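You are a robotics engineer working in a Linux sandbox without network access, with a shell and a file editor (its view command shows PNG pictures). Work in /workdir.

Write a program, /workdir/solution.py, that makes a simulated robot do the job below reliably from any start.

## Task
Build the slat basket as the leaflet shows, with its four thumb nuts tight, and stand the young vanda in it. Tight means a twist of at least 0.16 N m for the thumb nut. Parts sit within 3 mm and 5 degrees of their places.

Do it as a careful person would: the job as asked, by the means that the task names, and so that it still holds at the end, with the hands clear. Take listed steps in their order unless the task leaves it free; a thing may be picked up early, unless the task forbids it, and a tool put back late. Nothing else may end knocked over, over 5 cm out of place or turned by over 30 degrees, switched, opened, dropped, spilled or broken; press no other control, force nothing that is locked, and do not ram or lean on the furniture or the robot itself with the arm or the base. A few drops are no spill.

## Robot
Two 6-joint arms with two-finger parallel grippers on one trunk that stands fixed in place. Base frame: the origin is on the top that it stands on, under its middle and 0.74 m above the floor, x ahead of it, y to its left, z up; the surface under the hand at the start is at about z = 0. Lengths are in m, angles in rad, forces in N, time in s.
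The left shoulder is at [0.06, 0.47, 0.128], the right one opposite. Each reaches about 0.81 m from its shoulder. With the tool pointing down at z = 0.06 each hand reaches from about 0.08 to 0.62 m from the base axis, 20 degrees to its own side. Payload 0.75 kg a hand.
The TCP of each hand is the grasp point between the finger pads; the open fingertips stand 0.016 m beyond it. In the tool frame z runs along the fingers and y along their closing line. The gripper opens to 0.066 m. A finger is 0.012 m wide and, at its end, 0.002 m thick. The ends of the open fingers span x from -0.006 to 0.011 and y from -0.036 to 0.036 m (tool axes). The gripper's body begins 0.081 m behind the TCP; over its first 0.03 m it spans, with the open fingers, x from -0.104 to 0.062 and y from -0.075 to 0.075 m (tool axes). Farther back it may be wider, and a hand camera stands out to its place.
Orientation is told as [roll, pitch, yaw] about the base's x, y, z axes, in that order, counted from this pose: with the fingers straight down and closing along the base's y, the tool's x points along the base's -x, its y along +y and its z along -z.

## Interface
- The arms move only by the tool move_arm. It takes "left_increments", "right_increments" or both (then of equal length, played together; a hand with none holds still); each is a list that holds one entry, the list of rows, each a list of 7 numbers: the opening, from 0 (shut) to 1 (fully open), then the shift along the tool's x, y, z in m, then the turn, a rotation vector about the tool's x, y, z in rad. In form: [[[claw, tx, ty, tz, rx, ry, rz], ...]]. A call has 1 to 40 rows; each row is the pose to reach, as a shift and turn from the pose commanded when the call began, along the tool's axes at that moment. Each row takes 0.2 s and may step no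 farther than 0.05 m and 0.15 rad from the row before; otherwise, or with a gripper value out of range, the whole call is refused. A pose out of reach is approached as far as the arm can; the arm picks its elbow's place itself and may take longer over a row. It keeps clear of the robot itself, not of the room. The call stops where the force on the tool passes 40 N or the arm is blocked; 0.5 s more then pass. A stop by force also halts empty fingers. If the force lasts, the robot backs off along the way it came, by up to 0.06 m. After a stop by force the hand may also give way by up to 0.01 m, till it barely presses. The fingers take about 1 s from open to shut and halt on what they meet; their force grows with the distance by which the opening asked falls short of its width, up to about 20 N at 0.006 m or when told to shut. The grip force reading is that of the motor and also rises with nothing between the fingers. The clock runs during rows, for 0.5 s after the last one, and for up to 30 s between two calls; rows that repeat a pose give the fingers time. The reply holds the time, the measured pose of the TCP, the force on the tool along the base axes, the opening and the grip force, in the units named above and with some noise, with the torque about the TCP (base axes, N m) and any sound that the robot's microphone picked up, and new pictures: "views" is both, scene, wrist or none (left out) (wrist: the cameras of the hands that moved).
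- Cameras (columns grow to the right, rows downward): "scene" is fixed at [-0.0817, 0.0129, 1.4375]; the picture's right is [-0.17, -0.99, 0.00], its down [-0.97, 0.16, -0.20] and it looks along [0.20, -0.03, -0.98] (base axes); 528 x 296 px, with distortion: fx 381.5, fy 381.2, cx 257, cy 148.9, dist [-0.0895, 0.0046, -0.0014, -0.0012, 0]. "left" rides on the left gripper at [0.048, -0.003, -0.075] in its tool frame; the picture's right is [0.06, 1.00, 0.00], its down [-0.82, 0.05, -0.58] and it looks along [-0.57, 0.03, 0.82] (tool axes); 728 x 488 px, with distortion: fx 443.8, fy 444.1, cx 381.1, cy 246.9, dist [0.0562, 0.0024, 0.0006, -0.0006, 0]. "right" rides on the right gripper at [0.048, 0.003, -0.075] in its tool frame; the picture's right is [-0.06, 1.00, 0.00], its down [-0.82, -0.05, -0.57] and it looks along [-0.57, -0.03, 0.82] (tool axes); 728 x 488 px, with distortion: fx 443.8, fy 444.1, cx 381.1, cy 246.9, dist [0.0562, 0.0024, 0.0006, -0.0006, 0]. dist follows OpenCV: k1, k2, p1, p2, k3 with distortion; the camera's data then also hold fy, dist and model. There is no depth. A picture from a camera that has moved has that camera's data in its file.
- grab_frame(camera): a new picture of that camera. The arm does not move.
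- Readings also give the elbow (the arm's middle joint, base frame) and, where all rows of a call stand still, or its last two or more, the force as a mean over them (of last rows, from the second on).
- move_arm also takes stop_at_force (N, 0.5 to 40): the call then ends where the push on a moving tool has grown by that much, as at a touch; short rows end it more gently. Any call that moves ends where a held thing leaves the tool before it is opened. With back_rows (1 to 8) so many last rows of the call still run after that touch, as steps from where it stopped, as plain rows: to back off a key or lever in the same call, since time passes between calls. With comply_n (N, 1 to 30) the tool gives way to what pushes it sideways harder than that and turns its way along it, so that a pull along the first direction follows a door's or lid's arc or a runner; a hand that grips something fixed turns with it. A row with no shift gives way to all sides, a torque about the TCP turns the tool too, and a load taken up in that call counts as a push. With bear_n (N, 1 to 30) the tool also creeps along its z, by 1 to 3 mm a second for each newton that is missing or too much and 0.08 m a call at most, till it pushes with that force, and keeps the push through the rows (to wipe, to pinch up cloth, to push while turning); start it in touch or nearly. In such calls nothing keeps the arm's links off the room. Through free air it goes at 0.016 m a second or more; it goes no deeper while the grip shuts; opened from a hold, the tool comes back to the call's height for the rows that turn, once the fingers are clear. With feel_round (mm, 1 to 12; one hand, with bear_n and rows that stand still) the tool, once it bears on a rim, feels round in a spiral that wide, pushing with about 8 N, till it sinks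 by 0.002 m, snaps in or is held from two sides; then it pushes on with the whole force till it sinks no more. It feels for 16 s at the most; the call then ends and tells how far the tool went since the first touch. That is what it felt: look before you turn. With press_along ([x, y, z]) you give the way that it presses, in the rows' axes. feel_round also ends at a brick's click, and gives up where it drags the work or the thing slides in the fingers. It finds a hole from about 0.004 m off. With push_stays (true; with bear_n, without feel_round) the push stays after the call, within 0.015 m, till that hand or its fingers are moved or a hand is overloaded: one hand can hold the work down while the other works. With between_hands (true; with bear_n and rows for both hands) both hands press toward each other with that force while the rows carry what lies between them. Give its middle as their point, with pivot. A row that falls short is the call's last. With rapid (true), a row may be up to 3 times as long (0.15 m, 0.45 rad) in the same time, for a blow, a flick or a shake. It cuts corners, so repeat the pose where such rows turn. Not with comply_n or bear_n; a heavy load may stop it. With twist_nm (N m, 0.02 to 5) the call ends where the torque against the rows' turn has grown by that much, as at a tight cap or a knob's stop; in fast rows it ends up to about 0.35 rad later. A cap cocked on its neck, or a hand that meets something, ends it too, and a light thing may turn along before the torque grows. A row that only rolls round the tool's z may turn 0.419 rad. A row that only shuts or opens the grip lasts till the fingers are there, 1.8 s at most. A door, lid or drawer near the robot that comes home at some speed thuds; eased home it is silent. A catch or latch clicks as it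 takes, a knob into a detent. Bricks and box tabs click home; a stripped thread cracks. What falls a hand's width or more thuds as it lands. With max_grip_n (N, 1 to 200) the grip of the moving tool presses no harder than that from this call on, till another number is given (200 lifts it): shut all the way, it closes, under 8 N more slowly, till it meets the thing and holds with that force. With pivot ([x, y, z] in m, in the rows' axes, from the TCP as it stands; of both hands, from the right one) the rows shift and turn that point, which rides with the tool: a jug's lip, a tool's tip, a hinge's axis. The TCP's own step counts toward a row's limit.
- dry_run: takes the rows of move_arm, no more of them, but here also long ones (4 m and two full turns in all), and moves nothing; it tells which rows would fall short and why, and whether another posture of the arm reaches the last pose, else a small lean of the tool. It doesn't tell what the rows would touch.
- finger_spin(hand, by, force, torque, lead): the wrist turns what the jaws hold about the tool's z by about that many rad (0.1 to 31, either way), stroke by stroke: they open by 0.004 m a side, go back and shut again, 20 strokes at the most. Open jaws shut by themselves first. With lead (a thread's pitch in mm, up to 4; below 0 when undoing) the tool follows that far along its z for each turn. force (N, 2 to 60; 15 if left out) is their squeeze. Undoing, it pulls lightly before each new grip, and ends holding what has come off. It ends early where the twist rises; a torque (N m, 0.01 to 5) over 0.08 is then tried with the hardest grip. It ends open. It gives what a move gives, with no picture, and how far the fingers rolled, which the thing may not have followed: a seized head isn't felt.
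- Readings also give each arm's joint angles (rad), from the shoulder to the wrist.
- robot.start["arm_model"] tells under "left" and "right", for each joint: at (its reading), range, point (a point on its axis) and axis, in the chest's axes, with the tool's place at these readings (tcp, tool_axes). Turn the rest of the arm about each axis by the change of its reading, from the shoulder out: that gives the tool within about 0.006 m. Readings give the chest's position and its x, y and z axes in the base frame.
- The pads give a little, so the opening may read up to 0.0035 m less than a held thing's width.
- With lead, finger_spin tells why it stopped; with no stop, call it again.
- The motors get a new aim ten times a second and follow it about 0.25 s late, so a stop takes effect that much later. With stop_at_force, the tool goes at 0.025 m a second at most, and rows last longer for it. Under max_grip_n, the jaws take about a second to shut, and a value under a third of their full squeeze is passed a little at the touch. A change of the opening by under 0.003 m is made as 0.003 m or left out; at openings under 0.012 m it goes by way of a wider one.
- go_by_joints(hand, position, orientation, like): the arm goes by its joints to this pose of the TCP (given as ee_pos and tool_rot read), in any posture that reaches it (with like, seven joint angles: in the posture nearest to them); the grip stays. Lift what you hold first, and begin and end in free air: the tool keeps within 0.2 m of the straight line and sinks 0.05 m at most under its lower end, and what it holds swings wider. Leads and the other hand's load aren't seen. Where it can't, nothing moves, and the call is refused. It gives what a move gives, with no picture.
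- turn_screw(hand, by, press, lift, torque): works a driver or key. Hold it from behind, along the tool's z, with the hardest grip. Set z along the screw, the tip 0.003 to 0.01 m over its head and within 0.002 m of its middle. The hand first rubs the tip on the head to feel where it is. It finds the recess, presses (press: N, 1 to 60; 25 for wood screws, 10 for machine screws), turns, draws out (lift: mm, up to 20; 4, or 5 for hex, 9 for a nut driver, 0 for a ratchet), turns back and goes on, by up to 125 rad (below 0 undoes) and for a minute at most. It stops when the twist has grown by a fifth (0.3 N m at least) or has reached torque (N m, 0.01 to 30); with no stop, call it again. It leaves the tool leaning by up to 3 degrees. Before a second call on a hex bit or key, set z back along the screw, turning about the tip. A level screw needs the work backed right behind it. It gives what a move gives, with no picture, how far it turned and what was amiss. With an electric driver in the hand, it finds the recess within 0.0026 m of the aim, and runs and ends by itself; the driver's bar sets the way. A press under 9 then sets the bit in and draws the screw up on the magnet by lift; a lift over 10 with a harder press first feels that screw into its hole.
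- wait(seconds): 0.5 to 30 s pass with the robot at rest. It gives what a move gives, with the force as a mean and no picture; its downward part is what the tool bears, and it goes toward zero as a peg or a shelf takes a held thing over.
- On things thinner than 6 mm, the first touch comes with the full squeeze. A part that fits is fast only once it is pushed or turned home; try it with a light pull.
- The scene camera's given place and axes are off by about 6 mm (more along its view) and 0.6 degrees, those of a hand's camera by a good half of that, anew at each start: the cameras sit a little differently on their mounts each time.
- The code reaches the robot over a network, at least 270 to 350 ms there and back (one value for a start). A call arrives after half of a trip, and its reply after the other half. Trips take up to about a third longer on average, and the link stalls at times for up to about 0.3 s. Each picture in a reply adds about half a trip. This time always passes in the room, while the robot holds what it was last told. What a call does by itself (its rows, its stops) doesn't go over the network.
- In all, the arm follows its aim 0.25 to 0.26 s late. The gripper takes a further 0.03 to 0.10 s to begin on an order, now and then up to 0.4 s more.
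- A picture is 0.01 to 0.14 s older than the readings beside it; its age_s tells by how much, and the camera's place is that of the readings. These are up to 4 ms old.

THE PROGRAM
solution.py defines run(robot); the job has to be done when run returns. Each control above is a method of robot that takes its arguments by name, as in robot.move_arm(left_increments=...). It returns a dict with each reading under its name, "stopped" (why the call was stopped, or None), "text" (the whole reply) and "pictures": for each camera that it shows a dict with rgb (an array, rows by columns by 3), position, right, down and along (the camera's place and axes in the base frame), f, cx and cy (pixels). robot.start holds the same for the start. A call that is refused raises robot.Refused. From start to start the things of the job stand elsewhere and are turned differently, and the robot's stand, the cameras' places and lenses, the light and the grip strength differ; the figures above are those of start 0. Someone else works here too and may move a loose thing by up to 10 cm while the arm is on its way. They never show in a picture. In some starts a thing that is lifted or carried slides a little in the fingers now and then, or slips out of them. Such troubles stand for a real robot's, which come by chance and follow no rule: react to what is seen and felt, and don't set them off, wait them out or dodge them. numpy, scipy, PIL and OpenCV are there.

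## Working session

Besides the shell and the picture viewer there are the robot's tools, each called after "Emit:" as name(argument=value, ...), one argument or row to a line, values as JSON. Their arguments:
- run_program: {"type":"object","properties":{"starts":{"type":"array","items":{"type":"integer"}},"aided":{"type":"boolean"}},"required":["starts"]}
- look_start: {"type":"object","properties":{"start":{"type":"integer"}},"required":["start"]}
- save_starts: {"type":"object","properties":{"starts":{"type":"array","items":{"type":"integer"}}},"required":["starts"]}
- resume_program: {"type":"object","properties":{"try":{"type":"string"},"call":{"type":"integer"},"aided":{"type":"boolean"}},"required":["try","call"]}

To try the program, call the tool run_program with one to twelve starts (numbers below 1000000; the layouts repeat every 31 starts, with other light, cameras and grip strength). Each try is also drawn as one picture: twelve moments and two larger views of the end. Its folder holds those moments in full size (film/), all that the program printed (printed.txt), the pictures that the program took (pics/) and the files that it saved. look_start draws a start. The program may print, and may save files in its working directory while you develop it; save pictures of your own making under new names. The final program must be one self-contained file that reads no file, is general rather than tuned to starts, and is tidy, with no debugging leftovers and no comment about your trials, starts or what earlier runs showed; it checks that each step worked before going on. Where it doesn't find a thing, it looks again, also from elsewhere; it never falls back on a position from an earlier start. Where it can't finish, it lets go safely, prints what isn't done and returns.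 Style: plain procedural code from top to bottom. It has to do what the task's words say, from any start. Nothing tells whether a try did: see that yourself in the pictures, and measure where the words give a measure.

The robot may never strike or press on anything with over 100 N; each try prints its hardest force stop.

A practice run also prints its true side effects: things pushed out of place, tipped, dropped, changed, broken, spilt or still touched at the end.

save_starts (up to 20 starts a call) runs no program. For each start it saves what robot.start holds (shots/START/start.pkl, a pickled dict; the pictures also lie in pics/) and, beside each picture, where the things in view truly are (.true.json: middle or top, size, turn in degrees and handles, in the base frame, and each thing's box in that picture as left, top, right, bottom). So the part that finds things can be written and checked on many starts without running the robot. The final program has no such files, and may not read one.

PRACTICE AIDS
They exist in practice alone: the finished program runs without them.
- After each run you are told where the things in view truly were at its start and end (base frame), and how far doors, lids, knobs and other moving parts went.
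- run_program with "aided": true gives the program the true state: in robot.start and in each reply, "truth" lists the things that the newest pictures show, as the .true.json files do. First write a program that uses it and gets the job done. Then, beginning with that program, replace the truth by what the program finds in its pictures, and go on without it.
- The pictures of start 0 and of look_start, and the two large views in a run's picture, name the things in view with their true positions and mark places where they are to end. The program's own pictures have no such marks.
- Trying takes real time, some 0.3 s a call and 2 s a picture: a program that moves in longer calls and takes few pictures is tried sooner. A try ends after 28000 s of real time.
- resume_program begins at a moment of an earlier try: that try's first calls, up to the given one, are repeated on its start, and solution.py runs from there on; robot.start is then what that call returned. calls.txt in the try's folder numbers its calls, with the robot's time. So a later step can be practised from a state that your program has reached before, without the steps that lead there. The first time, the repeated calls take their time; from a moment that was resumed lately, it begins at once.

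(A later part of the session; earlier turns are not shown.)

```bash
cd /workdir && cat dev/m_part.py dev/m_move.py
```

```text
from m_look import *

# ---------------------------------------------------------------- grips and what they cost

GRIP_WIDTH = {'pale': .016, 'dark': .016, 'strap': .016, 'nut': .0225, 'vanda': .013}
OPENING = {'pale': .029, 'dark': .029, 'strap': .029, 'nut': .0355, 'vanda': .04}
HOLES = np.array([[-PITCH, 0, 0], [PITCH, 0, 0]])
HOVER = .045
NUT_IN_HAND = np.array([.0015, 0, .019])
STROKE = .83           # how far the hand can roll to either side of a strap without meeting the hoop


def tip_height(lean):
    """The height of the TCP at which the leaning fingers just reach the table."""
    return FINGERTIP * np.cos(lean) + np.maximum(.0085 * np.sin(lean), -.002 * np.sin(lean))


def grips_for(kind, seating=True):
    """TCP poses in the part's frame, the camera looking along it, and what each costs; not all of them will do for seating it."""
    leans = np.array([0, -.1, .1, -.2, .2, -.3, .3, -.42, .45, -.55, .6])
    if kind == 'vanda':
        z, yaw, lean = (a.ravel() for a in np.meshgrid([.1, .125], np.arange(10) * np.pi / 10, np.arange(-.6, .91, .15)))
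        spared = np.abs(np.sin(yaw) - np.minimum(2 * np.abs(lean), 1))    # an upright hand straddles the leaves, a leaning one passes under them
        return hand_pose(0., 0., z, yaw, lean) @ shift(x=-.002), 2 * np.abs(lean) + 10 * (z - .1) + .5 * spared
    if kind == 'nut':
        lean = leans[:1 if seating else None]
        return hand_pose(NUT_IN_HAND[0], 0., .0025 + tip_height(lean), 0., lean), 3 * np.abs(lean)
    offset, lean = (a.ravel() for a in np.meshgrid([.024, .034, .01, -.01, -.03, .046, -.048], leans - .05))
    grips = hand_pose(-offset, 0., .003 * (kind != 'strap') + tip_height(lean), 0., lean)
    cost = 3 * np.abs(lean + .05) + np.tile([0, .6, 1, 1.2, 2, 2, 3], len(leans))
    if not seating:
        swayed = [shift(z=.002) @ grips[::2] @ shift(z=FINGERTIP) @ turn(0, sway) @ shift(z=-FINGERTIP) for sway in (-.16, .16) if kind != 'strap']
        return np.vstack([grips, *swayed]), np.concatenate([cost] + [cost[::2] + 2] * len(swayed))
    holes = carry(inverse(grips @ MOUNT['left']), HOLES + [0, 0, FACES[kind][1]])
    shown = (np.abs(holes[..., 1]) < .5 * holes[..., 2]) & [True, kind != 'strap']
    keep = shown.any(1) & (np.abs(offset) < .04)
    return grips[keep], (cost + ~shown @ [.8, .4])[keep]


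def on_side(job, thing):
    return abs(pose_of(job, thing)[2, 2]) < .6


def moving_grips(job, thing):
    """Grips for moving a part on the table, their costs, and the pose over its new place in which it is let go.
    One that lies on its side is let go tipped so far that it falls the rest of the way onto its foot."""
    if not on_side(job, thing):
        return *grips_for(thing.kind, False), np.eye(4)
    if thing.kind == 'vanda':
        yaw, lean = (a.ravel() for a in np.meshgrid(np.arange(16) * np.pi / 16, [-1.2, -1.05, -.9, .9, 1.05, 1.2]))
        return hand_pose(0., 0., .075, yaw, lean) @ shift(x=-.002), np.abs(lean), np.eye(4)
    wide, tall = HALF_SECTION[thing.kind]
    offsets = {'nut': [.0015], 'strap': [-.046, .046]}.get(thing.kind, [-.02, .02, -.046, .046])
    offset, yaw, lean = (a.ravel() for a in np.meshgrid(offsets, [0, np.pi], [0, -.15, .15, -.3, .3]))
    grips = shift(z=tall) @ turn(0, np.pi / 2) @ turn(2, yaw) @ hand_pose(offset, 0., .005 - wide + tip_height(lean), 0., lean)
    return grips, 4 * np.abs(lean) + 15 * np.abs(offset + .02), shift(z=.025) @ turn(0, -.58) @ shift(z=-tall)


def turns_of(kind):
    """The turns about the vertical that leave the part looking the same."""
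    return turn(2, np.linspace(0, 2 * np.pi, 16 if kind == 'nut' else 2, endpoint=False))


def backed_off(kind, T):
    """Where the tool waits before it takes a part with the pose T, and after it has let go there."""
    return T @ shift(z=-.09) if kind == 'vanda' or T[2, 2] > -.66 else shift(z=HOVER) @ T


def strain(job, arm, poses, lifts, opening, skip=(), gap=.002, more_balls=np.zeros((0, 4))):
    """What it costs to have the tool at each pose and at these heights over it; inf where it can't."""
    q = joints_for(job, arm.side, shift(z=np.array(lifts))[:, None] @ poses)
    room = joint_room(q).min(0)
    cost, able = np.full(len(poses), np.inf), room > .06
    if able.any():
        balls = np.vstack([room_balls(job, skip), more_balls])
        gaps = clearance(job, arm.side, q[:, able].reshape(-1, 6), hand_solids(opening), balls, -.01).reshape(len(lifts), -1).min(0)
        cost[able] = np.where(gaps > gap, 4 * np.maximum(.35 - room[able], 0) + 100 * np.maximum(.008 - gaps, 0), np.inf)
    return cost + sum(3 * (np.abs(q - barred).max(-1).min(0) < .25) for barred in arm.barred)


def taking_costs(job, arm, T, kind, grips, skip=(), gap=.002):
    """Costs of the grips on a part at T, for each of its turns."""
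    poses = ((T @ turns_of(kind))[:, None] @ grips).reshape(-1, 4, 4)
    cost = strain(job, arm, poses, (0, HOVER / 2, HOVER), OPENING[kind], skip, gap)
    if kind == 'vanda':
        cost += strain(job, arm, backed_off(kind, poses), (0,), FULL_OPEN, skip)
    return cost.reshape(-1, len(grips))


def seating_costs(job, arm, seat, kind, grips):
    """Costs of the grips for bringing a part to its seat, for either way round, and how far short of the seat it is let go."""
    ways, opening = pose_of(job, job.base) @ both_ways(seat), GRIP_WIDTH[kind] + .008
    if kind == 'nut':
        costs = [strain(job, arm, way @ turn(2, [-STROKE, 0, STROKE]) @ grips, (0, .026), opening, [job.base]).max() for way in ways]
        return (costs + (np.sign(seat[0, 3]) == [1, -1]))[:, None], np.zeros((2, 1))
    top = ROD_TOP + .02 - seat[2, 3]
    if kind == 'vanda':
        costs = taking_costs(job, arm, ways[0], kind, grips) + [strain(job, arm, way @ grips, (top,), opening) for way in ways]
        return costs, np.zeros(costs.shape)
    drops = np.array([0, .004, .008, .012] if seat[2, 3] < .05 else [0])
    costs = np.array([[strain(job, arm, way @ grips, np.linspace(drop, top, 5), opening, gap=.003 * (kind != 'strap')) + 100 * drop for way in ways] for drop in drops])
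    return costs.min(0), drops[costs.argmin(0)]


def plan_part(job, kind, seat):
    """The cheapest way to bring a part of this kind to its seat with one arm."""
    grips, extra = grips_for(kind)
    plans = []
    for arm in job.arms.values():
        seating, drops = seating_costs(job, arm, seat, kind, grips)
        nearer = norm(SHOULDER[arm.side] - job.room[:3, 3]) < norm(SHOULDER[other_arm(job, arm).side] - job.room[:3, 3])
        for thing in [thing for thing in job.things if thing.kind == kind and not on_side(job, thing) and np.isfinite(seating).any()]:
            cost = taking_costs(job, arm, pose_of(job, thing), kind, grips, [thing])[:, None] + seating + extra
            end, way, k = np.unravel_index(np.argmin(cost), cost.shape)
            handy = norm(SHOULDER[other_arm(job, arm).side] - pose_of(job, thing)[:3, 3]) < .56
            plans.append(Record(cost=cost[end, way, k] + .5 * nearer + .5 * handy + thing.tries, arm=arm, thing=thing, end=turns_of(kind)[end],
                                grip=grips[k], rest=np.eye(4), seat=both_ways(seat)[way], drop=drops[way, k]))
    return min([plan for plan in plans if np.isfinite(plan.cost)], key=lambda plan: plan.cost, default=None)


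def plan_move(job, things, seat, later):
    """One of the things, an arm that can take it and a free place for it, from where an arm can later bring it to the seat."""
    kind, takings, plans = things[0].kind, [], []
    (grips, extra), turns = grips_for(kind), turns_of(kind)
    seatings = [(arm, seating_costs(later, arm, seat, kind, grips)[0].min(0) + extra) for arm in job.arms.values()]
    for thing in things:
        loose, more, rest = moving_grips(job, thing)
        takings += [(taking_costs(job, arm, pose_of(job, thing), kind, loose, [thing]) + more + thing.tries, arm, thing, loose, rest) for arm in job.arms.values()]
    takings = sorted([taking for taking in takings if np.isfinite(taking[0]).any()], key=lambda taking: taking[0].min())[:3]
    for spot in np.vstack([free_spots(job, kind), free_spots(job, kind, pose_of(job, takings[0][2])[:2, 3])]) if takings else []:
        onward = min([(taking_costs(later, arm, spot, kind, grips) + cost).min() for arm, cost in seatings if np.isfinite(cost).any()], default=np.inf)
        for cost, arm, thing, loose, rest in takings if np.isfinite(onward) else []:
            cost = cost[:, None] + taking_costs(job, arm, spot, kind, rest @ loose) + onward
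            end, way, k = np.unravel_index(np.argmin(cost), cost.shape)
            if np.isfinite(cost.min()):
                plans.append(Record(cost=cost.min(), arm=arm, thing=thing, end=turns[end], grip=loose[k], rest=rest, spot=spot @ turns[way]))
        if len(plans) > 12:
            break
    return min(plans, key=lambda plan: plan.cost, default=None)


def free_spots(job, kind, near=None):
    """Free places on the table, the roomiest first: near a given place, or else where both arms reach."""
    x, y, yaw = (a.ravel() for a in np.mgrid[-.18:.19:.02, -.18:.19:.02, 0:np.pi:np.pi / (1 if kind == 'nut' else 8)])
    middle = np.array([.24, 0]) if near is None else near
    poses, balls = flat_pose(x + middle[0], y + middle[1], yaw), room_balls(job)
    balls = balls[(balls[:, 2] < .03) & (norm(balls[:, :2] - middle) < .4)]
    ends = carry(poses, HOLES * (.01 if kind == 'nut' else 1.15))
    gap = gap_to_segment(ends[:, 0], ends[:, 1], balls) - (.03 if kind == 'vanda' else .01)
    on_table = norm(ends[:, :, None, :2] - table_cells(job)[:, :2]).min(2).max(1) < .03
    reach = np.array([norm(poses[:, :2, 3] - at[:2]) for at in SHOULDER.values()])
    score = np.minimum(gap, .03) - .3 * np.maximum((reach.max(0) if near is None else reach.min(0)) - .52, 0) - .05 * np.hypot(x, y) * (near is not None)
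    order = np.argsort(job.dice.uniform(0, .004, len(x)) - score)
    return poses[order[((gap > .012) & on_table & (poses[:, 0, 3] > .06))[order]][:80]]


# ---------------------------------------------------------------- taking a part and putting it down

def sighted(job, view, thing):
    """Whether the picture shows the thing where it was; its place is brought up to date."""
    if thing.kind == 'vanda':
        green = green_votes(job, [view], carry(pose_of(job, thing), VANDA))
        log('vanda check', [(part.sum(), np.count_nonzero(part)) for part in np.split(green, [len(STEM)])])  #D
        picture('vandacheck', spots_on(view, carry(inverse(camera_of(job, view)) @ pose_of(job, thing), VANDA)))  #D
        return green.sum() > 0 and green[:len(STEM)].sum() >= 0
    if not thing.stray:
        return among(thing, note_things(job, view))
    fit = fit_stray(job, view, thing.kind, [pose_of(job, thing)], body_spread(.003, .003, .003, .04, .03, .03), 14)
    if fit:
        picture('stray', overlay(view, fit))  #D
        put_thing(job, thing, camera_of(job, view) @ fit.T)
    return bool(fit)


def take(job, plan):
    """Grips the part and lifts it; the plan's end turns the part's frame to the one that its grip is given in."""
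    arm, thing, kind = plan.arm, plan.thing, plan.thing.kind
    free_hand(job, arm)
    thing.tries += 1
    was = pose_of(job, thing)  #D
    if not travel(job, arm, joints_for(job, arm.side, backed_off(kind, pose_of(job, thing) @ plan.end @ plan.grip)), True, opening=FULL_OPEN):
        return False
    found = sighted(job, arm.view, thing)
    log('take', arm.side, kind, thing.name, found, pose_twist(inverse(was) @ pose_of(job, thing))[[0, 1, 5]] * 1000)  #D
    if not found:
        drop_thing(job, thing)
        return False
    T, arm.opening = pose_of(job, thing) @ plan.end @ plan.grip, OPENING[kind]
    flat_strap = kind == 'strap' and not thing.stray
    if not np.isfinite(strain(job, arm, T[None], (0, HOVER / 2), arm.opening, [thing], 0.)[0]) or not lower_to(job, arm, shift(z=-.001 * flat_strap) @ T):
        straight(job, arm, backed_off(kind, T))
        return False
    if flat_strap:
        relax(job, arm)
    set_opening(job, arm, 0.)
    width = 2 * HALF_SECTION[kind][1] if kind != 'vanda' and on_side(job, thing) else GRIP_WIDTH[kind]
    arm.load = Record(kind=kind, pose=inverse(tool_pose(job, arm)) @ pose_of(job, thing) @ plan.end, width=width, rest=plan.rest)
    arm.load.pose[1, 3] = inverse(plan.grip)[1, 3]
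    log('gripped', arm.width * 1000)  #D
    drop_thing(job, thing)
    if abs(arm.width + .001 - width) > .003:
        let_go(job, arm)
        return False
    straight(job, arm, shift(z=HOVER) @ tool_pose(job, arm), look=True)
    return check_load(job, arm)


def lower_to(job, arm, T):
    """Comes down to T in three goes, so that the last starts close above it."""
    for lift in (.022, .008, 0):
        if not straight(job, arm, shift(z=lift) @ T, .012 if lift > .01 else .005, free=lift > 0):
            return False
    log('lowered', (tool_pose(job, arm) - T)[:3, 3] * 1000)  #D
    return True


def let_go(job, arm, lift=0.):
    kind = arm.load.kind
    job.last_place[kind] = tool_pose(job, arm)[:2, 3]
    set_opening(job, arm, OPENING[kind] if kind == 'vanda' else min(arm.width + .01, FULL_OPEN))
    arm.load = None
    straight(job, arm, shift(z=lift) @ tool_pose(job, arm) if lift else backed_off(kind, tool_pose(job, arm)), .02)


def still_held(job, arm):
    if arm.load and arm.width < arm.load.width - .0045:
        log('LOST', arm.load.kind, arm.width * 1000, tool_pose(job, arm)[:3, 3] * 1000)  #D
        job.last_place[arm.load.kind], arm.load = tool_pose(job, arm)[:2, 3], None
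    return bool(arm.load)


def check_load(job, arm):
    """Measures how the held part sits in the fingers, from the hand's latest picture; it may have pivoted between them."""
    if not still_held(job, arm) or arm.load.kind == 'vanda':
        return bool(arm.load)
    mount, load, fits = camera_mount(arm.side, job.mean[ARM_SLOT[arm.side]]), arm.load, []
    spread = body_spread(.002, .001, .002, .004, .004, .004) if load.kind == 'nut' else body_spread(.003, .001, .002, .02, .04, .015)
    for pivot in (0,) if load.kind == 'nut' else (0, .12, -.12, .25, -.25, .4, -.4, .55, -.55, .7, -.7):
        start = shift(.003, 0, .011) @ turn(1, pivot) @ shift(-.003, 0, -.011) @ load.pose
        fits += filter(None, [search_fit(arm.view, SHAPES[load.kind], inverse(mount) @ start, spread, 6 if pivot else 14, .86)])
        if fits and fits[-1].support > .8:
            break
    fit = max(fits, key=lambda fit: fit.support + .03 * (fit is fits[0]), default=None)
    log('held', *(fit and (fit.count, fit.support, pose_twist(inverse(load.pose) @ mount @ fit.T) * 1000, len(fits)) or ()))  #D
    fit and picture('held', overlay(arm.view, fit))  #D
    if not fit or fit.support < .62:
        return False
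    load.pose = mount @ fit.T
    return True


def put_down(job, arm, spot):
    if not travel(job, arm, joints_for(job, arm.side, shift(z=.04) @ spot @ arm.load.rest @ inverse(arm.load.pose)), True):
        return False
    kind, known = arm.load.kind, check_load(job, arm)
    if not arm.load:
        return False
    lower_to(job, arm, spot @ arm.load.rest @ inverse(arm.load.pose))
    let_go(job, arm)
    spot = gauge_vanda(job, spot) if kind == 'vanda' else spot
    if known and spot is not None:
        add_thing(job, kind, spot, stray=kind == 'vanda').seen = 2
    return True


def put_aside(job, arm):
    """Lays what the hand still holds on a free place nearby."""
    for _ in range(3):
        if still_held(job, arm):
            spots = free_spots(job, arm.load.kind, tool_pose(job, arm)[:2, 3])
            spots = (spots[:, None] @ turns_of(arm.load.kind)).reshape(-1, 4, 4)
            cost = strain(job, arm, spots @ arm.load.rest @ inverse(arm.load.pose), (.003, HOVER), OPENING[arm.load.kind]) + np.linspace(0, 2, len(spots))
            log('put aside', cost.min(), spots[np.argmin(cost), :2, 3] * 1000)  #D
            if np.isfinite(cost.min()):
                put_down(job, arm, spots[np.argmin(cost)])
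    return not arm.load


def search(job, kind):
    """Looks for a missing part round its last place, and all over the table once no other of its kind is left."""
    views = look_round(job, job.last_place[kind]) if kind in job.last_place else []
    if kind == 'vanda':
        meet_vanda(job, views)
    elif kind in missing(job) and views:
        meet_stray(job, views, kind)
    if not any(thing.kind == kind for thing in job.things):
        survey(job)


def move_part(job, things, seat, later):
    """Lays one of the things where it is better to take; false if there is no way to."""
    plan = plan_move(job, things, seat, later) if things else None
    log('move', plan and (plan.arm.side, plan.thing.name, plan.cost, plan.spot[:2, 3] * 1000))  #D
    if plan and take(job, plan):
        put_down(job, plan.arm, plan.spot)
    return bool(plan)


def fetch(job, kind, seat):
    """Gets a part of this kind into a hand that can bring it to its seat; gives the plan for that."""
    for _ in range(10):
        if not all([put_aside(job, arm) for arm in job.arms.values()]):
            return None
        if kind in missing(job):
            search(job, kind)
        plan = plan_part(job, kind, seat)
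        if plan:
            log('PLAN', kind, len(job.placed), plan.arm.side, plan.thing.name, plan.cost, 'grip', plan.grip[:3, 3] * 1000, 'axis', plan.grip[:3, 2] * 100, 'drop', plan.drop * 1000)  #D
            if take(job, plan):
                return plan
        elif not move_part(job, [thing for thing in job.things if thing.kind == kind], seat, job):
            break
    return None
from m_plan import *

# ---------------------------------------------------------------- moving an arm

START_SAG = np.array([0., -.012, -.008, 0., 0., 0.])
START_PLAY = np.array([.0025, .012, .009, .003, .004, .004])


def new_arm(side):
    return Record(side=side, q=None, command=None, edge=np.zeros(6), sag=START_SAG.copy(), play=START_PLAY.copy(),
                  opening=FULL_OPEN, width=FULL_OPEN, load=None, parked=False, view=None, barred=[])


def take_readings(job, reply):
    for arm in job.arms.values():
        arm.q = solve_joints(arm.side, read_pose(reply, arm.side))
        arm.width, arm.angles = reply[arm.side + '_grip_width'], list(reply[arm.side + '_joint angles'])
        arm.force, arm.moment = np.array(reply[arm.side + '_force']), np.array(reply[arm.side + '_moment'])
        if arm.side in reply.get('pictures', {}):
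            arm.view = hand_view(job, reply, arm.side)
    return reply


def play_rows(job, arm, commands, openings=None, **options):
    """Sends joint commands, one for each row, as increments of the tool; tells why the call was stopped, if it was."""
    origin = inverse(forward(arm.side, arm.command))
    openings = openings or [arm.opening] * len(commands)
    rows = [[opening / FULL_OPEN, *map(float, pose_twist(origin @ T))] for opening, T in zip(openings, forward(arm.side, np.array(commands)))]
    options[arm.side + '_increments'] = [rows]
    try:
        stopped = take_readings(job, job.robot.move_arm(**options))['stopped']
    except job.robot.Refused as refusal:
        stopped = str(refusal)
    arm.command, arm.parked = commands[-1], False
    if stopped:
        log('STOPPED', stopped, 'M', arm.moment * 100, 'lead', (arm.command - arm.q) * 1000, [l for l in job.robot.last['text'].split('\n') if 'sound' in l or 'heard' in l])  #D
        fix_command(job, arm, arm.q)
    return stopped


def fix_command(job, arm, q):
    """A short move by joints makes the commanded pose known exactly."""
    arm.command, arm.edge = q + arm.sag, np.zeros(6)
    T = forward(arm.side, arm.command)
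    rpy = Rotation.from_matrix((T @ DOWN)[:3, :3]).as_euler('xyz')
    try:
        take_readings(job, job.robot.go_by_joints(hand=arm.side, position=T[:3, 3].tolist(), orientation=rpy.tolist(), like=arm.angles))
    except job.robot.Refused as refusal:  #D
        log('FIX REFUSED', refusal)  #D
    except job.robot.Refused:
        pass


def spaced(side, path, step):
    """Resamples a joint path into rows no longer than step, easing in and out."""
    fine = np.vstack([np.linspace(a, b, 12, endpoint=False) for a, b in zip(path, path[1:])] + [path[-1]])
    T = forward(side, fine)
    spin = Rotation.from_matrix((inverse(T[:-1]) @ T[1:])[:, :3, :3]).magnitude()
    length = np.r_[0, np.cumsum(np.maximum(norm(np.diff(T[:, :3, 3], axis=0)) / step, spin / min(.105, 4 * step)) + 1e-9)]
    count = int(length[-1] + 1.9) if length[-1] > .5 else 1
    pace = np.ones(count)
    pace[[0, -1]] = .5
    marks = np.cumsum(pace) / pace.sum() * length[-1]
    return np.stack([np.interp(marks, length, fine[:, j]) for j in range(6)], 1)


def follow(job, arm, path, step=.032, look=False, free=True, **options):
    """Takes the arm's readings along a joint path, leading each joint by its friction."""
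    rows = spaced(arm.side, np.vstack([arm.q, path]), step)
    parts = np.array_split(rows, (len(rows) + 33) // 34)
    for part in parts:
        last = part is parts[-1]
        commands, before, begin = [], arm.q, arm.q
        for q in part:
            arm.edge = np.clip(arm.edge + (q - before) / .0006, -1, 1)
            commands.append(q + arm.sag + arm.edge * arm.play)
            before = q
        commands = [(arm.command + commands[0]) / 2] * int(np.abs(commands[0] - arm.command).sum() > .14) + commands
        if play_rows(job, arm, commands + commands[-1:] * (last + (last and look)), views='wrist' if look and last else 'none', **options):
            return False
        if norm((forward(arm.side, arm.q) - forward(arm.side, part[-1]))[:3, 3]) > .03:
            log('SHORT', (arm.q - part[-1]) * 1000, part[-1], arm.force)  #D
            arm.barred.append(part[-1])
            fix_command(job, arm, arm.q)
            return False
        if free and last:
            miss = np.clip(part[-1] - arm.q, -.02, .02) * (np.abs(arm.edge) == 1)
            arm.sag += .5 * miss
            arm.play = np.clip(arm.play + .12 * miss * arm.edge * (np.abs(part[-1] - begin) > .004), .5 * START_PLAY, 2 * START_PLAY)
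    return True


def nudge(job, arm, change, rows=1, **options):
    """Changes only some joints; the commands of the others stay as they are."""
    edge = np.where(change == 0, arm.edge, np.sign(change))
    taken_up = arm.command + (edge - arm.edge) * arm.play
    commands, arm.edge = list(np.linspace(taken_up, taken_up + change, rows + 1)[1:]), edge
    return not play_rows(job, arm, commands + commands[-1:], views='none', **options)


def set_opening(job, arm, opening):
    arm.opening = opening
    if play_rows(job, arm, [arm.command] * 2, views='none'):
        play_rows(job, arm, [arm.command] * 2, views='none')


def relax(job, arm):
    """Takes the command back to where the arm is, so that it no longer bears on what it touches."""
    arm.edge = np.zeros(6)
    play_rows(job, arm, list(np.linspace(arm.command, arm.q + arm.sag, 4)[1:]), views='none')


def take_picture(job, arm):
    play_rows(job, arm, [arm.command], views='wrist')


def tool_pose(job, arm):
    return true_pose(job, arm.side, arm.q)


def straight(job, arm, T, step=.012, **options):
    """Moves the tool along a straight line to the true pose T."""
    now = tool_pose(job, arm)
    spin = pose_twist(inverse(now) @ T)[3:]
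    poses = np.array([shift(*(s * (T - now)[:3, 3])) @ now @ twist_pose(np.r_[0, 0, 0, s * spin]) for s in np.linspace(0, 1, 7)[1:]])
    path = joints_for(job, arm.side, poses)
    path = path[np.isfinite(path).all(1)]
    return len(path) > 0 and follow(job, arm, path, step, **options)


def travel(job, arm, goal, look=False, floor=0., opening=None):
    arm.opening = opening or arm.opening
    path = route(job, arm, goal, floor)
    if path is None:  #D
        log('NO ROUTE', arm.side, goal)  #D
    return path is not None and follow(job, arm, path, look=look)


def park(job, arm):
    if not arm.parked:
        arm.parked = travel(job, arm, park_joints(arm.side), floor=ABOVE_ALL * (not job.surveyed))


def park_joints(side):
    return solve_joints(side, hand_pose(.3, .36 if side == 'left' else -.36, .33, 0, -.2))
```

```bash
cd /workdir && cat dev/m_find.py
```

```text
from m_move import *

# ---------------------------------------------------------------- finding loose things by their holes

TABLE_CORNER, TABLE_CELLS = np.array([-.12, -.68]), (840, 1360)    # a top view with 1 mm cells


def top_pixels(view, camera, z):
    rows, columns = TABLE_CELLS
    x, y = np.meshgrid(np.arange(3.5, rows, 8), np.arange(3.5, columns, 8), indexing='ij')
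    points = np.dstack([x / 1000 + TABLE_CORNER[0], y / 1000 + TABLE_CORNER[1], np.full(x.shape, z)])
    seen = carry(inverse(camera), points)
    pixels = np.where((seen[..., 2:] > .3 * norm(seen)[..., None]) & (norm(seen)[..., None] < 2 * camera[2, 3]), project(view, seen), -1e4)
    return cv2.resize(pixels.astype(np.float32), (columns, rows))


def table_grey(job, views):
    x, y = np.mgrid[.05:.46:.008, -.45:.45:.008]
    colours = []
    for view in views:
        pixels = project(view, carry(inverse(camera_of(job, view)), np.dstack([x, y, 0 * x])))
        colours.append(sample(view.rgb, pixels)[in_sight(view, pixels)])
    return np.median(np.vstack(colours), 0)


def table_cells(job):
    x, y = np.mgrid[-.08:.7:.03, -.63:.64:.03]
    cells = np.c_[x.ravel(), y.ravel(), np.full(x.size, .01)]
    inner = carry(inverse(job.room), cells)
    reach = np.min([norm(cells[:, :2] - at[:2]) for at in SHOULDER.values()], 0)
    balls = np.vstack([FIXTURES, job.leaflet_balls])
    free = (norm(cells[:, None] - balls[:, :3]) > balls[:, 3] + .02).all(1) & ((inner[:, 0] < job.leaflet[0]) | (np.abs(inner[:, 1] - job.leaflet[1]) > LEAFLET_HALF_WIDTH))
    return cells[free & (reach < .66) & (np.abs(inner[:, 1]) < ROOM_HALF_WIDTH - .05) & (inner[:, 0] < .28) & (np.abs(inner[:, :2]).max(1) > .08)]


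def holes_in(view, camera):
    """Pixels of spots that are darker than all round them and about as large as the parts' holes."""
    pixels = top_pixels(view, camera, .01)
    free = cv2.erode(cv2.remap((~view.masked).astype(np.uint8), pixels, None, cv2.INTER_NEAREST), np.ones((11, 11), np.uint8))
    x, y, w, h = cv2.boundingRect(free)
    if min(w, h) < 20:
        return np.zeros((0, 2))
    pixels, free = pixels[y:y + h, x:x + w], free[y:y + h, x:x + w]
    light = cv2.GaussianBlur(np.log(sample(view.rgb[..., 0].astype(np.float32), pixels) + 12), (0, 0), 1)
    around = [np.roll(light, (round(5 * np.cos(a)), round(5 * np.sin(a))), (0, 1)) for a in np.arange(12) * np.pi / 6]
    depth = cv2.GaussianBlur((np.min(around, 0) + np.mean(around, 0)) / 2 - light, (0, 0), 1)
    rows, columns = np.nonzero((depth == cv2.dilate(depth, np.ones((9, 9), np.uint8))) & (depth > .09) & (np.min(around, 0) - light > .07) & (free > 0))
    found = []
    for k in np.argsort(-depth[rows, columns])[:40]:
        window = np.s_[max(rows[k] - 3, 0):rows[k] + 4, max(columns[k] - 3, 0):columns[k] + 4]
        weight = np.maximum(depth[window] - .3 * depth[rows[k], columns[k]], 0)
        found.append((pixels[window] * weight[..., None]).sum((0, 1)) / weight.sum())
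    return np.reshape(found, (-1, 2))


def colour_kind(job, view, T, points):
    """What the colour at these points of a body is like: pale wood or brass, dark wood, or no colour at all."""
    pixels = project(view, carry(T, points))
    pixels = pixels[in_sight(view, pixels, 1)]
    if len(pixels) < 4:
        return None
    red, green, blue = np.median(sample(view.rgb, pixels), 0) / job.grey[view.side] + .02
    if red - blue < .17 * red:
        return 'plain'
    return 'pale' if green - blue > .4 * (red - blue) else 'dark'


BAR_MIDDLE = np.c_[np.r_[-.07, -.068, np.linspace(-.052, -.032, 8), np.linspace(.032, .052, 8), .068, .07], np.zeros(20)]
NUT_FACE = .007 * np.c_[np.cos(np.arange(12) * np.pi / 6), np.sin(np.arange(12) * np.pi / 6)]
FACES = {'pale': (BAR_MIDDLE, SLAT_TALL, ('pale',)), 'dark': (BAR_MIDDLE, SLAT_TALL, ('dark',)),
         'strap': (BAR_MIDDLE, STRAP_TALL, ('plain',)), 'nut': (NUT_FACE, NUT_TALL, ('plain', 'pale'))}


def looks_like(job, view, T, kind):
    points, z, colours = FACES[kind]
    return colour_kind(job, view, T, np.c_[points, np.full(len(points), z)]) in colours


def bar_from_hole(view, camera, hole, z):
    """The pose of the bar with this hole at one end whose long edges show best."""
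    spot = on_plane(camera, pixel_rays(view, hole), z)
    poses = flat_pose(spot[0], spot[1], np.radians(np.arange(0, 360, 1.))) @ shift(x=PITCH)
    along = np.linspace(-.072, .072, 30)
    lines = [np.c_[along, np.full(30, sign * y), np.full(30, z)] for sign in (-1, 1) for y in (.006, .01)]
    lines += [np.c_[np.full(30, x), along / 14, np.full(30, z)] for x in (-.073, -.078)]
    pixels = project(view, carry(inverse(camera) @ poses, np.vstack(lines)))
    colour, seen = sample(view.lab, pixels).reshape(360, 3, 2, 30, 3), in_sight(view, pixels).reshape(360, 3, 2, 30).all(2)
    contrast = np.sqrt(norm(colour[:, :, 0] - colour[:, :, 1])) * seen
    inner = np.sqrt(norm(colour[:, 0, 0] - colour[:, 1, 0])) * seen[:, 0] * seen[:, 1]
    score = ((contrast.sum(2) / (seen.sum(2) + 3)) @ [1, 1, .5] - inner.sum(1) / (seen[:, 0].sum(1) + 3)) * (seen[:, :2].sum((1, 2)) > 14)
    return poses[np.argmax(score)]


def body_spread(*sizes):
    return np.diag(sizes) ** 2.


def convincing(job, view, fit, kind):
    share, support = {'nut': (.6, .85), 'strap': (.3, .6)}.get(kind, (.22, .68))
    return bool(fit) and fit.support > support and fit.count > share * len(SHAPES[kind][0]) and looks_like(job, view, fit.T, kind)


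def candidates(job, view, holes):
    """Slats, straps and nuts that fit the picture round these holes, best first."""
    camera, found = camera_of(job, view), []
    for hole in holes:
        spot = on_plane(camera, pixel_rays(view, hole), NUT_TALL)
        colour = colour_kind(job, view, inverse(camera), spot + np.c_[.8 * NUT_FACE, np.zeros(12)])
        for kind in [kind for kind, face in FACES.items() if colour in face[2]]:
            T = flat_pose(spot[0], spot[1], 0) if kind == 'nut' else bar_from_hole(view, camera, hole, FACES[kind][1])
            fit = fit_edges(view, SHAPES[kind], inverse(camera) @ T, body_spread(.002, .002, .002, .01, .01, .03), reach=5)
            if convincing(job, view, fit, kind) and abs((camera @ fit.T)[2, 3]) < .008:
                found.append((kind, fit))
    kept = []
    for kind, fit in sorted(found, key=lambda item: -item[1].support * item[1].count):
        if not any(overlap(camera @ fit.T, kind, camera @ other.T, sort) for sort, other in kept):
            kept.append((kind, fit))
    return kept


def spine(T, kind):
    return carry(T, np.c_[np.linspace(-.065, .065, 14) * (kind != 'nut'), np.zeros((14, 2))])[:, :2]


def overlap(A, kind, B, sort):
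    return norm(spine(A, kind)[:, None] - spine(B, sort)).min() < .013


def best_matches(image, pattern, count=4):
    """The poses at which a pattern, a function of the distances along and across, best matches a top view with 3 mm cells."""
    grid, yaws = np.dstack([*np.mgrid[-38:39, -38:39] * .003, np.zeros((77, 77))]), np.radians(np.arange(-90, 90, 4))
    kernels = [pattern(*np.abs(np.moveaxis(carry(turn(2, -yaw), grid), -1, 0))[:2]) for yaw in yaws]
    scores, poses = np.array([cv2.filter2D(np.float32(image), -1, np.float32(kernel)) for kernel in kernels]), []
    for _ in range(count):
        k, row, column = np.unravel_index(np.argmax(scores), scores.shape)
        poses.append(flat_pose(*(TABLE_CORNER + np.array([row, column]) * .003 + .001), yaws[k]))
        scores[np.abs(wrap(yaws - yaws[k], np.pi)) < .3, max(row - 8, 0):row + 9, max(column - 8, 0):column + 9] = -1e9
    return poses


def base_pattern(x, y):
    wood = ((x < .075) & (np.abs(y - PITCH) < .009)) | ((x < .037) & (y < .075))
    return np.where(wood, 1 + 2. * (x > .04), -.8 * ((x < .088) & (y < .088)))


def base_guesses(job, view):
    """The likeliest poses of the bare base, by matching its outline in a top view of the picture."""
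    pixels = top_pixels(view, camera_of(job, view), .02)[1::3, 1::3]
    red, green, blue = np.moveaxis(sample(view.rgb, pixels) / job.grey[view.side], -1, 0)
    wooden = np.clip((red - blue) / (red + .02) / .15 - 1.3, -1, 1)
    return best_matches(np.where(green - blue > .35 * (red - blue), wooden, -1) * in_sight(view, pixels), base_pattern)


def search_fit(view, shape, start, spread, tries, enough=.85, screens=(), favour=0.):
    """The best of several fits begun at poses scattered round start; the one begun at start itself is favoured."""
    best, score, scatter = None, 0., np.random.default_rng(0).multivariate_normal(np.zeros(6), spread, tries)
    for k in range(tries):
        fit = fit_edges(view, shape, start @ twist_pose(scatter[k] * (k > 0)), spread, screens, 16)
        fit = fit and fit_edges(view, shape, fit.T, spread, screens, 6)
        if fit and fit.support > score:
            best, score = fit, fit.support + favour * (k == 0)
        if best and best.support > enough:
            break
    return best


def find_base(job, view):
    for T in base_guesses(job, view)[:2]:
        fit = search_fit(view, BASE, inverse(camera_of(job, view)) @ T, body_spread(.004, .004, .012, .04, .04, .04), 25)
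        if fit and fit.count > 300 and fit.support > .75:
            return fit
    return None


def facing_like(job, view, thing, fit):
    """The fit, turned about the vertical as far as the thing's symmetry allows, to match the thing's known yaw."""
    angle = yaw_of(pose_of(job, thing)) - yaw_of(camera_of(job, view) @ fit.T)
    spin = turn(2, angle if thing.kind == 'nut' else angle - wrap(angle, np.pi))
    A = adjoint(inverse(spin))
    return Record(**{**vars(fit), 'T': fit.T @ spin, 'offset': A @ fit.offset, 'cover': A @ fit.cover @ A.T})


def inside_basket(job, T):
    return np.abs((inverse(pose_of(job, job.base)) @ T)[:2, 3]).max() < .072


def basket_shape(job):
    """The base with what has been put on it; these parts have some play and count less."""
    return joined([BASE] + [moved_shape(SHAPES[kind], seat, 2) for kind, seat in job.placed if kind != 'vanda'])


def note_things(job, view):
    """Enters the loose parts that the picture shows, and counts against those that it should show and doesn't."""
    (camera, motion), sightings, absent = camera_motion(job, view), [], []
    eye, screens = camera[:3, 3], [(basket_shape(job)[1], inverse(camera) @ pose_of(job, job.base))]
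    for thing in loose_parts(job):
        T, _, _, spread = expected(job, camera, motion, thing)
        line = np.c_[spine(pose_of(job, thing), thing.kind), np.full(14, .01)]
        shown = in_sight(view, project(view, carry(inverse(camera), line)), 12) & (norm(line - eye) < 1.8 * eye[2])
        shown[shown] = ~blocked_sight(job, eye, line[shown], [thing])
        if shown.mean() > .4:
            fit = fit_edges(view, SHAPES[thing.kind], T, 4 * spread + body_spread(.001, .001, .0005, .005, .005, .01), screens, reach=7)
            if convincing(job, view, fit, thing.kind) and (thing.kind == 'nut' or fit.matched[np.abs(fit.points[:, 0]) > .056].sum() > 14):
                sightings.append((thing, fit))
            elif shown.all():
                absent.append(thing)
    holes = holes_in(view, camera)
    spots = on_plane(camera, pixel_rays(view, holes), .012)
    known = np.vstack([np.full((1, 2), 9.)] + [spine(camera @ fit.T, thing.kind) for thing, fit in sightings])
    fresh = (norm(spots[:, None, :2] - known).min(1) > .014) & ~blocked_sight(job, eye, spots, loose_parts(job))
    for kind, fit in candidates(job, view, holes[fresh]):
        T = camera @ fit.T
        if not inside_basket(job, T) and not any(overlap(T, kind, camera @ other.T, thing.kind) for thing, other in sightings):
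            same = [thing for thing in job.things if thing.kind == kind and norm((pose_of(job, thing) - T)[:2, 3]) < .016]
            thing = same[0] if same else add_thing(job, kind, T)
            sightings.append((thing, facing_like(job, view, thing, fit)))
    learn(job, view, sightings)
    found = [thing for thing, _ in sightings]
    for thing in loose_parts(job):
        if not among(thing, found):
            thing.missed += among(thing, absent)
            covered = any(overlap(pose_of(job, thing), thing.kind, pose_of(job, other), other.kind) for other in found if other.kind != 'nut')
            if thing.missed > (thing.seen > 1) or covered:
                log('forget', thing.kind, thing.name, thing.seen, covered, pose_of(job, thing)[:2, 3] * 1000)  #D
                drop_thing(job, thing)
    return found


def loose_parts(job):
    return [thing for thing in job.things if thing.kind in FACES and not thing.stray]


def find_leaflet(job, view):
    """The middle of the leaflet's lower edge, counted from the base: there the table gives way to a bright sheet."""
    x, y = np.mgrid[.1:.36:.003, -.39:.39:.003]
    light = np.log(sample(view.lab[..., 0], project(view, carry(inverse(view.camera) @ job.room, np.dstack([x, y, 0 * x])))) + 5)
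    rise = np.clip(np.roll(light, -2, 0) - np.roll(light, 2, 0), 0, .15)[2:-25].astype(np.float32)
    aside = np.abs(np.arange(-85, 86)[None] * .003)
    score = cv2.filter2D(rise, -1, np.where(aside < LEAFLET_HALF_WIDTH, 1, -1).astype(np.float32))
    row, column = np.unravel_index(np.argmax(score * (np.abs(y[0]) < .13)), score.shape)
    return np.array([x[row + 2, 0], y[0, column]])


# ---------------------------------------------------------------- finding the vanda by its green

def green_of(job, view):
    red, green, blue = np.moveaxis(cv2.GaussianBlur(view.rgb / job.grey[view.side], (0, 0), 1), -1, 0)
    return cv2.GaussianBlur(np.clip((green - np.maximum(red, blue)) / (green + .06) / .08 - 1.5, -1, 1).astype(np.float32), (0, 0), 2.8)


def green_votes(job, views, points):
    """For each point, how green the pictures are there, summed over those that show it."""
    votes = np.zeros(points.shape[:-1])
    for view in views:
        if not hasattr(view, 'green'):
            view.green = green_of(job, view)
        seen = carry(inverse(camera_of(job, view)), points)
        pixels = project(view, seen)
        votes += sample(view.green, pixels) * (in_sight(view, pixels) & (seen[..., 2] > .05))
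    return votes


def fit_vanda(job, views, start, reach=.005, tilting=False):
    """Slides and turns the vanda from start till its stem and its leaves' ribs lie on green; gives the pose and how green they are."""
    fits = []
    for T in both_ways(start):
        for spread in np.geomspace(reach, .0003, 9 + 9 * tilting):
            x, y, swing, spin, a, b = job.dice.normal(0, spread, (6, 160)) * (np.arange(160) > 0)
            middle, tilt = shift(*carry(T, STEM)[-1]), shift(z=.028) @ turn(0, 8 * a * tilting) @ turn(1, 8 * b * tilting) @ shift(z=-.028)
            poses = middle @ flat_pose(x, y, 8 * swing) @ inverse(middle) @ T @ turn(2, 15 * spin) @ tilt
            score = green_votes(job, views, carry(poses, VANDA)).mean(1)
            T = poses[np.argmax(score)]
        fits.append((T, score.max()))
    return max(fits, key=lambda fit: fit[1])


def find_vanda(job, views):
    """The pose of the vanda on the table, from its stem if it stands and from its leaves if it lies; None if the pictures don't agree on one."""
    x, y = np.mgrid[-.1:.7:.005, -.66:.66:.005]
    low, yaws = green_votes(job, views, np.dstack([x, y, .02 + 0 * x])), np.radians(np.arange(0, 360, 4))
    stem = np.mean([green_votes(job, views, np.dstack([x, y, z + 0 * x])) for z in np.linspace(.062, .13, 6)], 0)
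    foot, crown = np.argmax(stem - .3 * np.maximum(low, 0)), np.argmax(cv2.GaussianBlur(np.maximum(low, 0), (0, 0), 4))
    standing = flat_pose(x.flat[foot], y.flat[foot], yaws)
    lying = (flat_pose(x.flat[crown], y.flat[crown], yaws)[:, None] @ shift(x=-.15, z=.0316) @ turn(1, 1.71) @ turn(2, yaws[:45:4])).reshape(-1, 4, 4)
    starts = [poses[np.argmax(green_votes(job, views, carry(poses, VANDA)).sum(1))] for poses in (standing, lying)]
    T, green = max([fit_vanda(job, views, start, reach) for start, reach in zip(starts, (.005, .02))], key=lambda fit: fit[1])
    return T if green > .6 else None


# ---------------------------------------------------------------- finding a part that has fallen on its side or on another

HALF_SECTION = {'pale': (.008, .007), 'dark': (.008, .007), 'strap': (.008, .00125), 'nut': (.0105, .006)}    # half width, half height


def odd_cells(job, views):
    """A top view of how much the pictures differ from the bare table, where nothing known stands."""
    odd, count = 0, 0
    for view in views:
        pixels = top_pixels(view, camera_of(job, view), .008)[1::3, 1::3]
        rgb, seen = sample(view.rgb, pixels), in_sight(view, pixels)
        odd, count = odd + seen * np.clip(norm(np.log((rgb + 12.) / (cv2.medianBlur(rgb, 21) + 12.))) / .2 - .5, 0, 1), count + seen
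    free, balls, cells = np.zeros(odd.shape, np.uint8), room_balls(job), table_cells(job)
    for value, discs in ((1, np.c_[cells, np.full(len(cells), .04)]), (0, balls[balls[:, 2] < .04])):
        for x, y, _, radius in (discs - [*TABLE_CORNER, 0, -.003]) / .003:
            cv2.circle(free, (round(y), round(x)), round(radius), value, -1)
    return free * odd / (count + .3)


def fit_stray(job, view, kind, starts, spread, tries):
    """The best fit of a part in any posture near these poses; None unless it is convincing."""
    back, middle = inverse(camera_of(job, view)), np.c_[.6 * FACES[kind][0], np.full(len(FACES[kind][0]), HALF_SECTION[kind][1])]
    screens = [(basket_shape(job)[1], back @ pose_of(job, job.base))]
    fits = filter(None, [search_fit(view, SHAPES[kind], back @ T, spread, tries, screens=screens) for T in starts])
    fits = [fit for fit in fits if fit.count > .2 * len(SHAPES[kind][0]) and colour_kind(job, view, fit.T, middle) in FACES[kind][2]]
    fit = max(fits, key=lambda fit: fit.support, default=None)
    log('   stray fit', *(fit and (fit.count, fit.support, (inverse(back) @ fit.T)[:3, 3] * 1000, (inverse(back) @ fit.T)[:3, 2] * 100) or ()))  #D
    return fit if fit and fit.support > (.8 if kind == 'nut' else .62) else None


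def meet_stray(job, views, kind):
    """Enters a part that these pictures show lying on its side or propped on another."""
    wide, tall = HALF_SECTION[kind]
    length, found = .01 if kind == 'nut' else .075, []
    lies = np.array([shift(z=wide) @ turn(0, -np.pi / 2 - .11 * (kind == 'strap')) @ shift(z=-tall), shift(z=.007)])
    for guess in best_matches(odd_cells(job, views), lambda x, y: 1.3 * ((x < length) & (y < .007)) - .3 * ((x < length + .012) & (y < .024))):
        line = np.c_[spine(guess, kind), np.full(14, .008)]
        seen = [carry(inverse(camera_of(job, view)), line) for view in views]
        shown = [in_sight(view, project(view, points)).mean() - norm(points).mean() for view, points in zip(views, seen)]
        for view in [views[k] for k in np.argsort(shown)[-2:]]:
            fit = fit_stray(job, view, kind, (both_ways(guess)[:, None] @ lies).reshape(-1, 4, 4), body_spread(.004, .003, .003, .08, .05, .05), 6)
            found += [(fit.support, camera_of(job, view) @ fit.T)] if fit else []
    found = [(support, T) for support, T in found if not any(thing.kind == kind and norm((pose_of(job, thing) - T)[:3, 3]) < .012 for thing in job.things)]
    if found:
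        add_thing(job, kind, max(found, key=lambda item: item[0])[1], stray=True)
```

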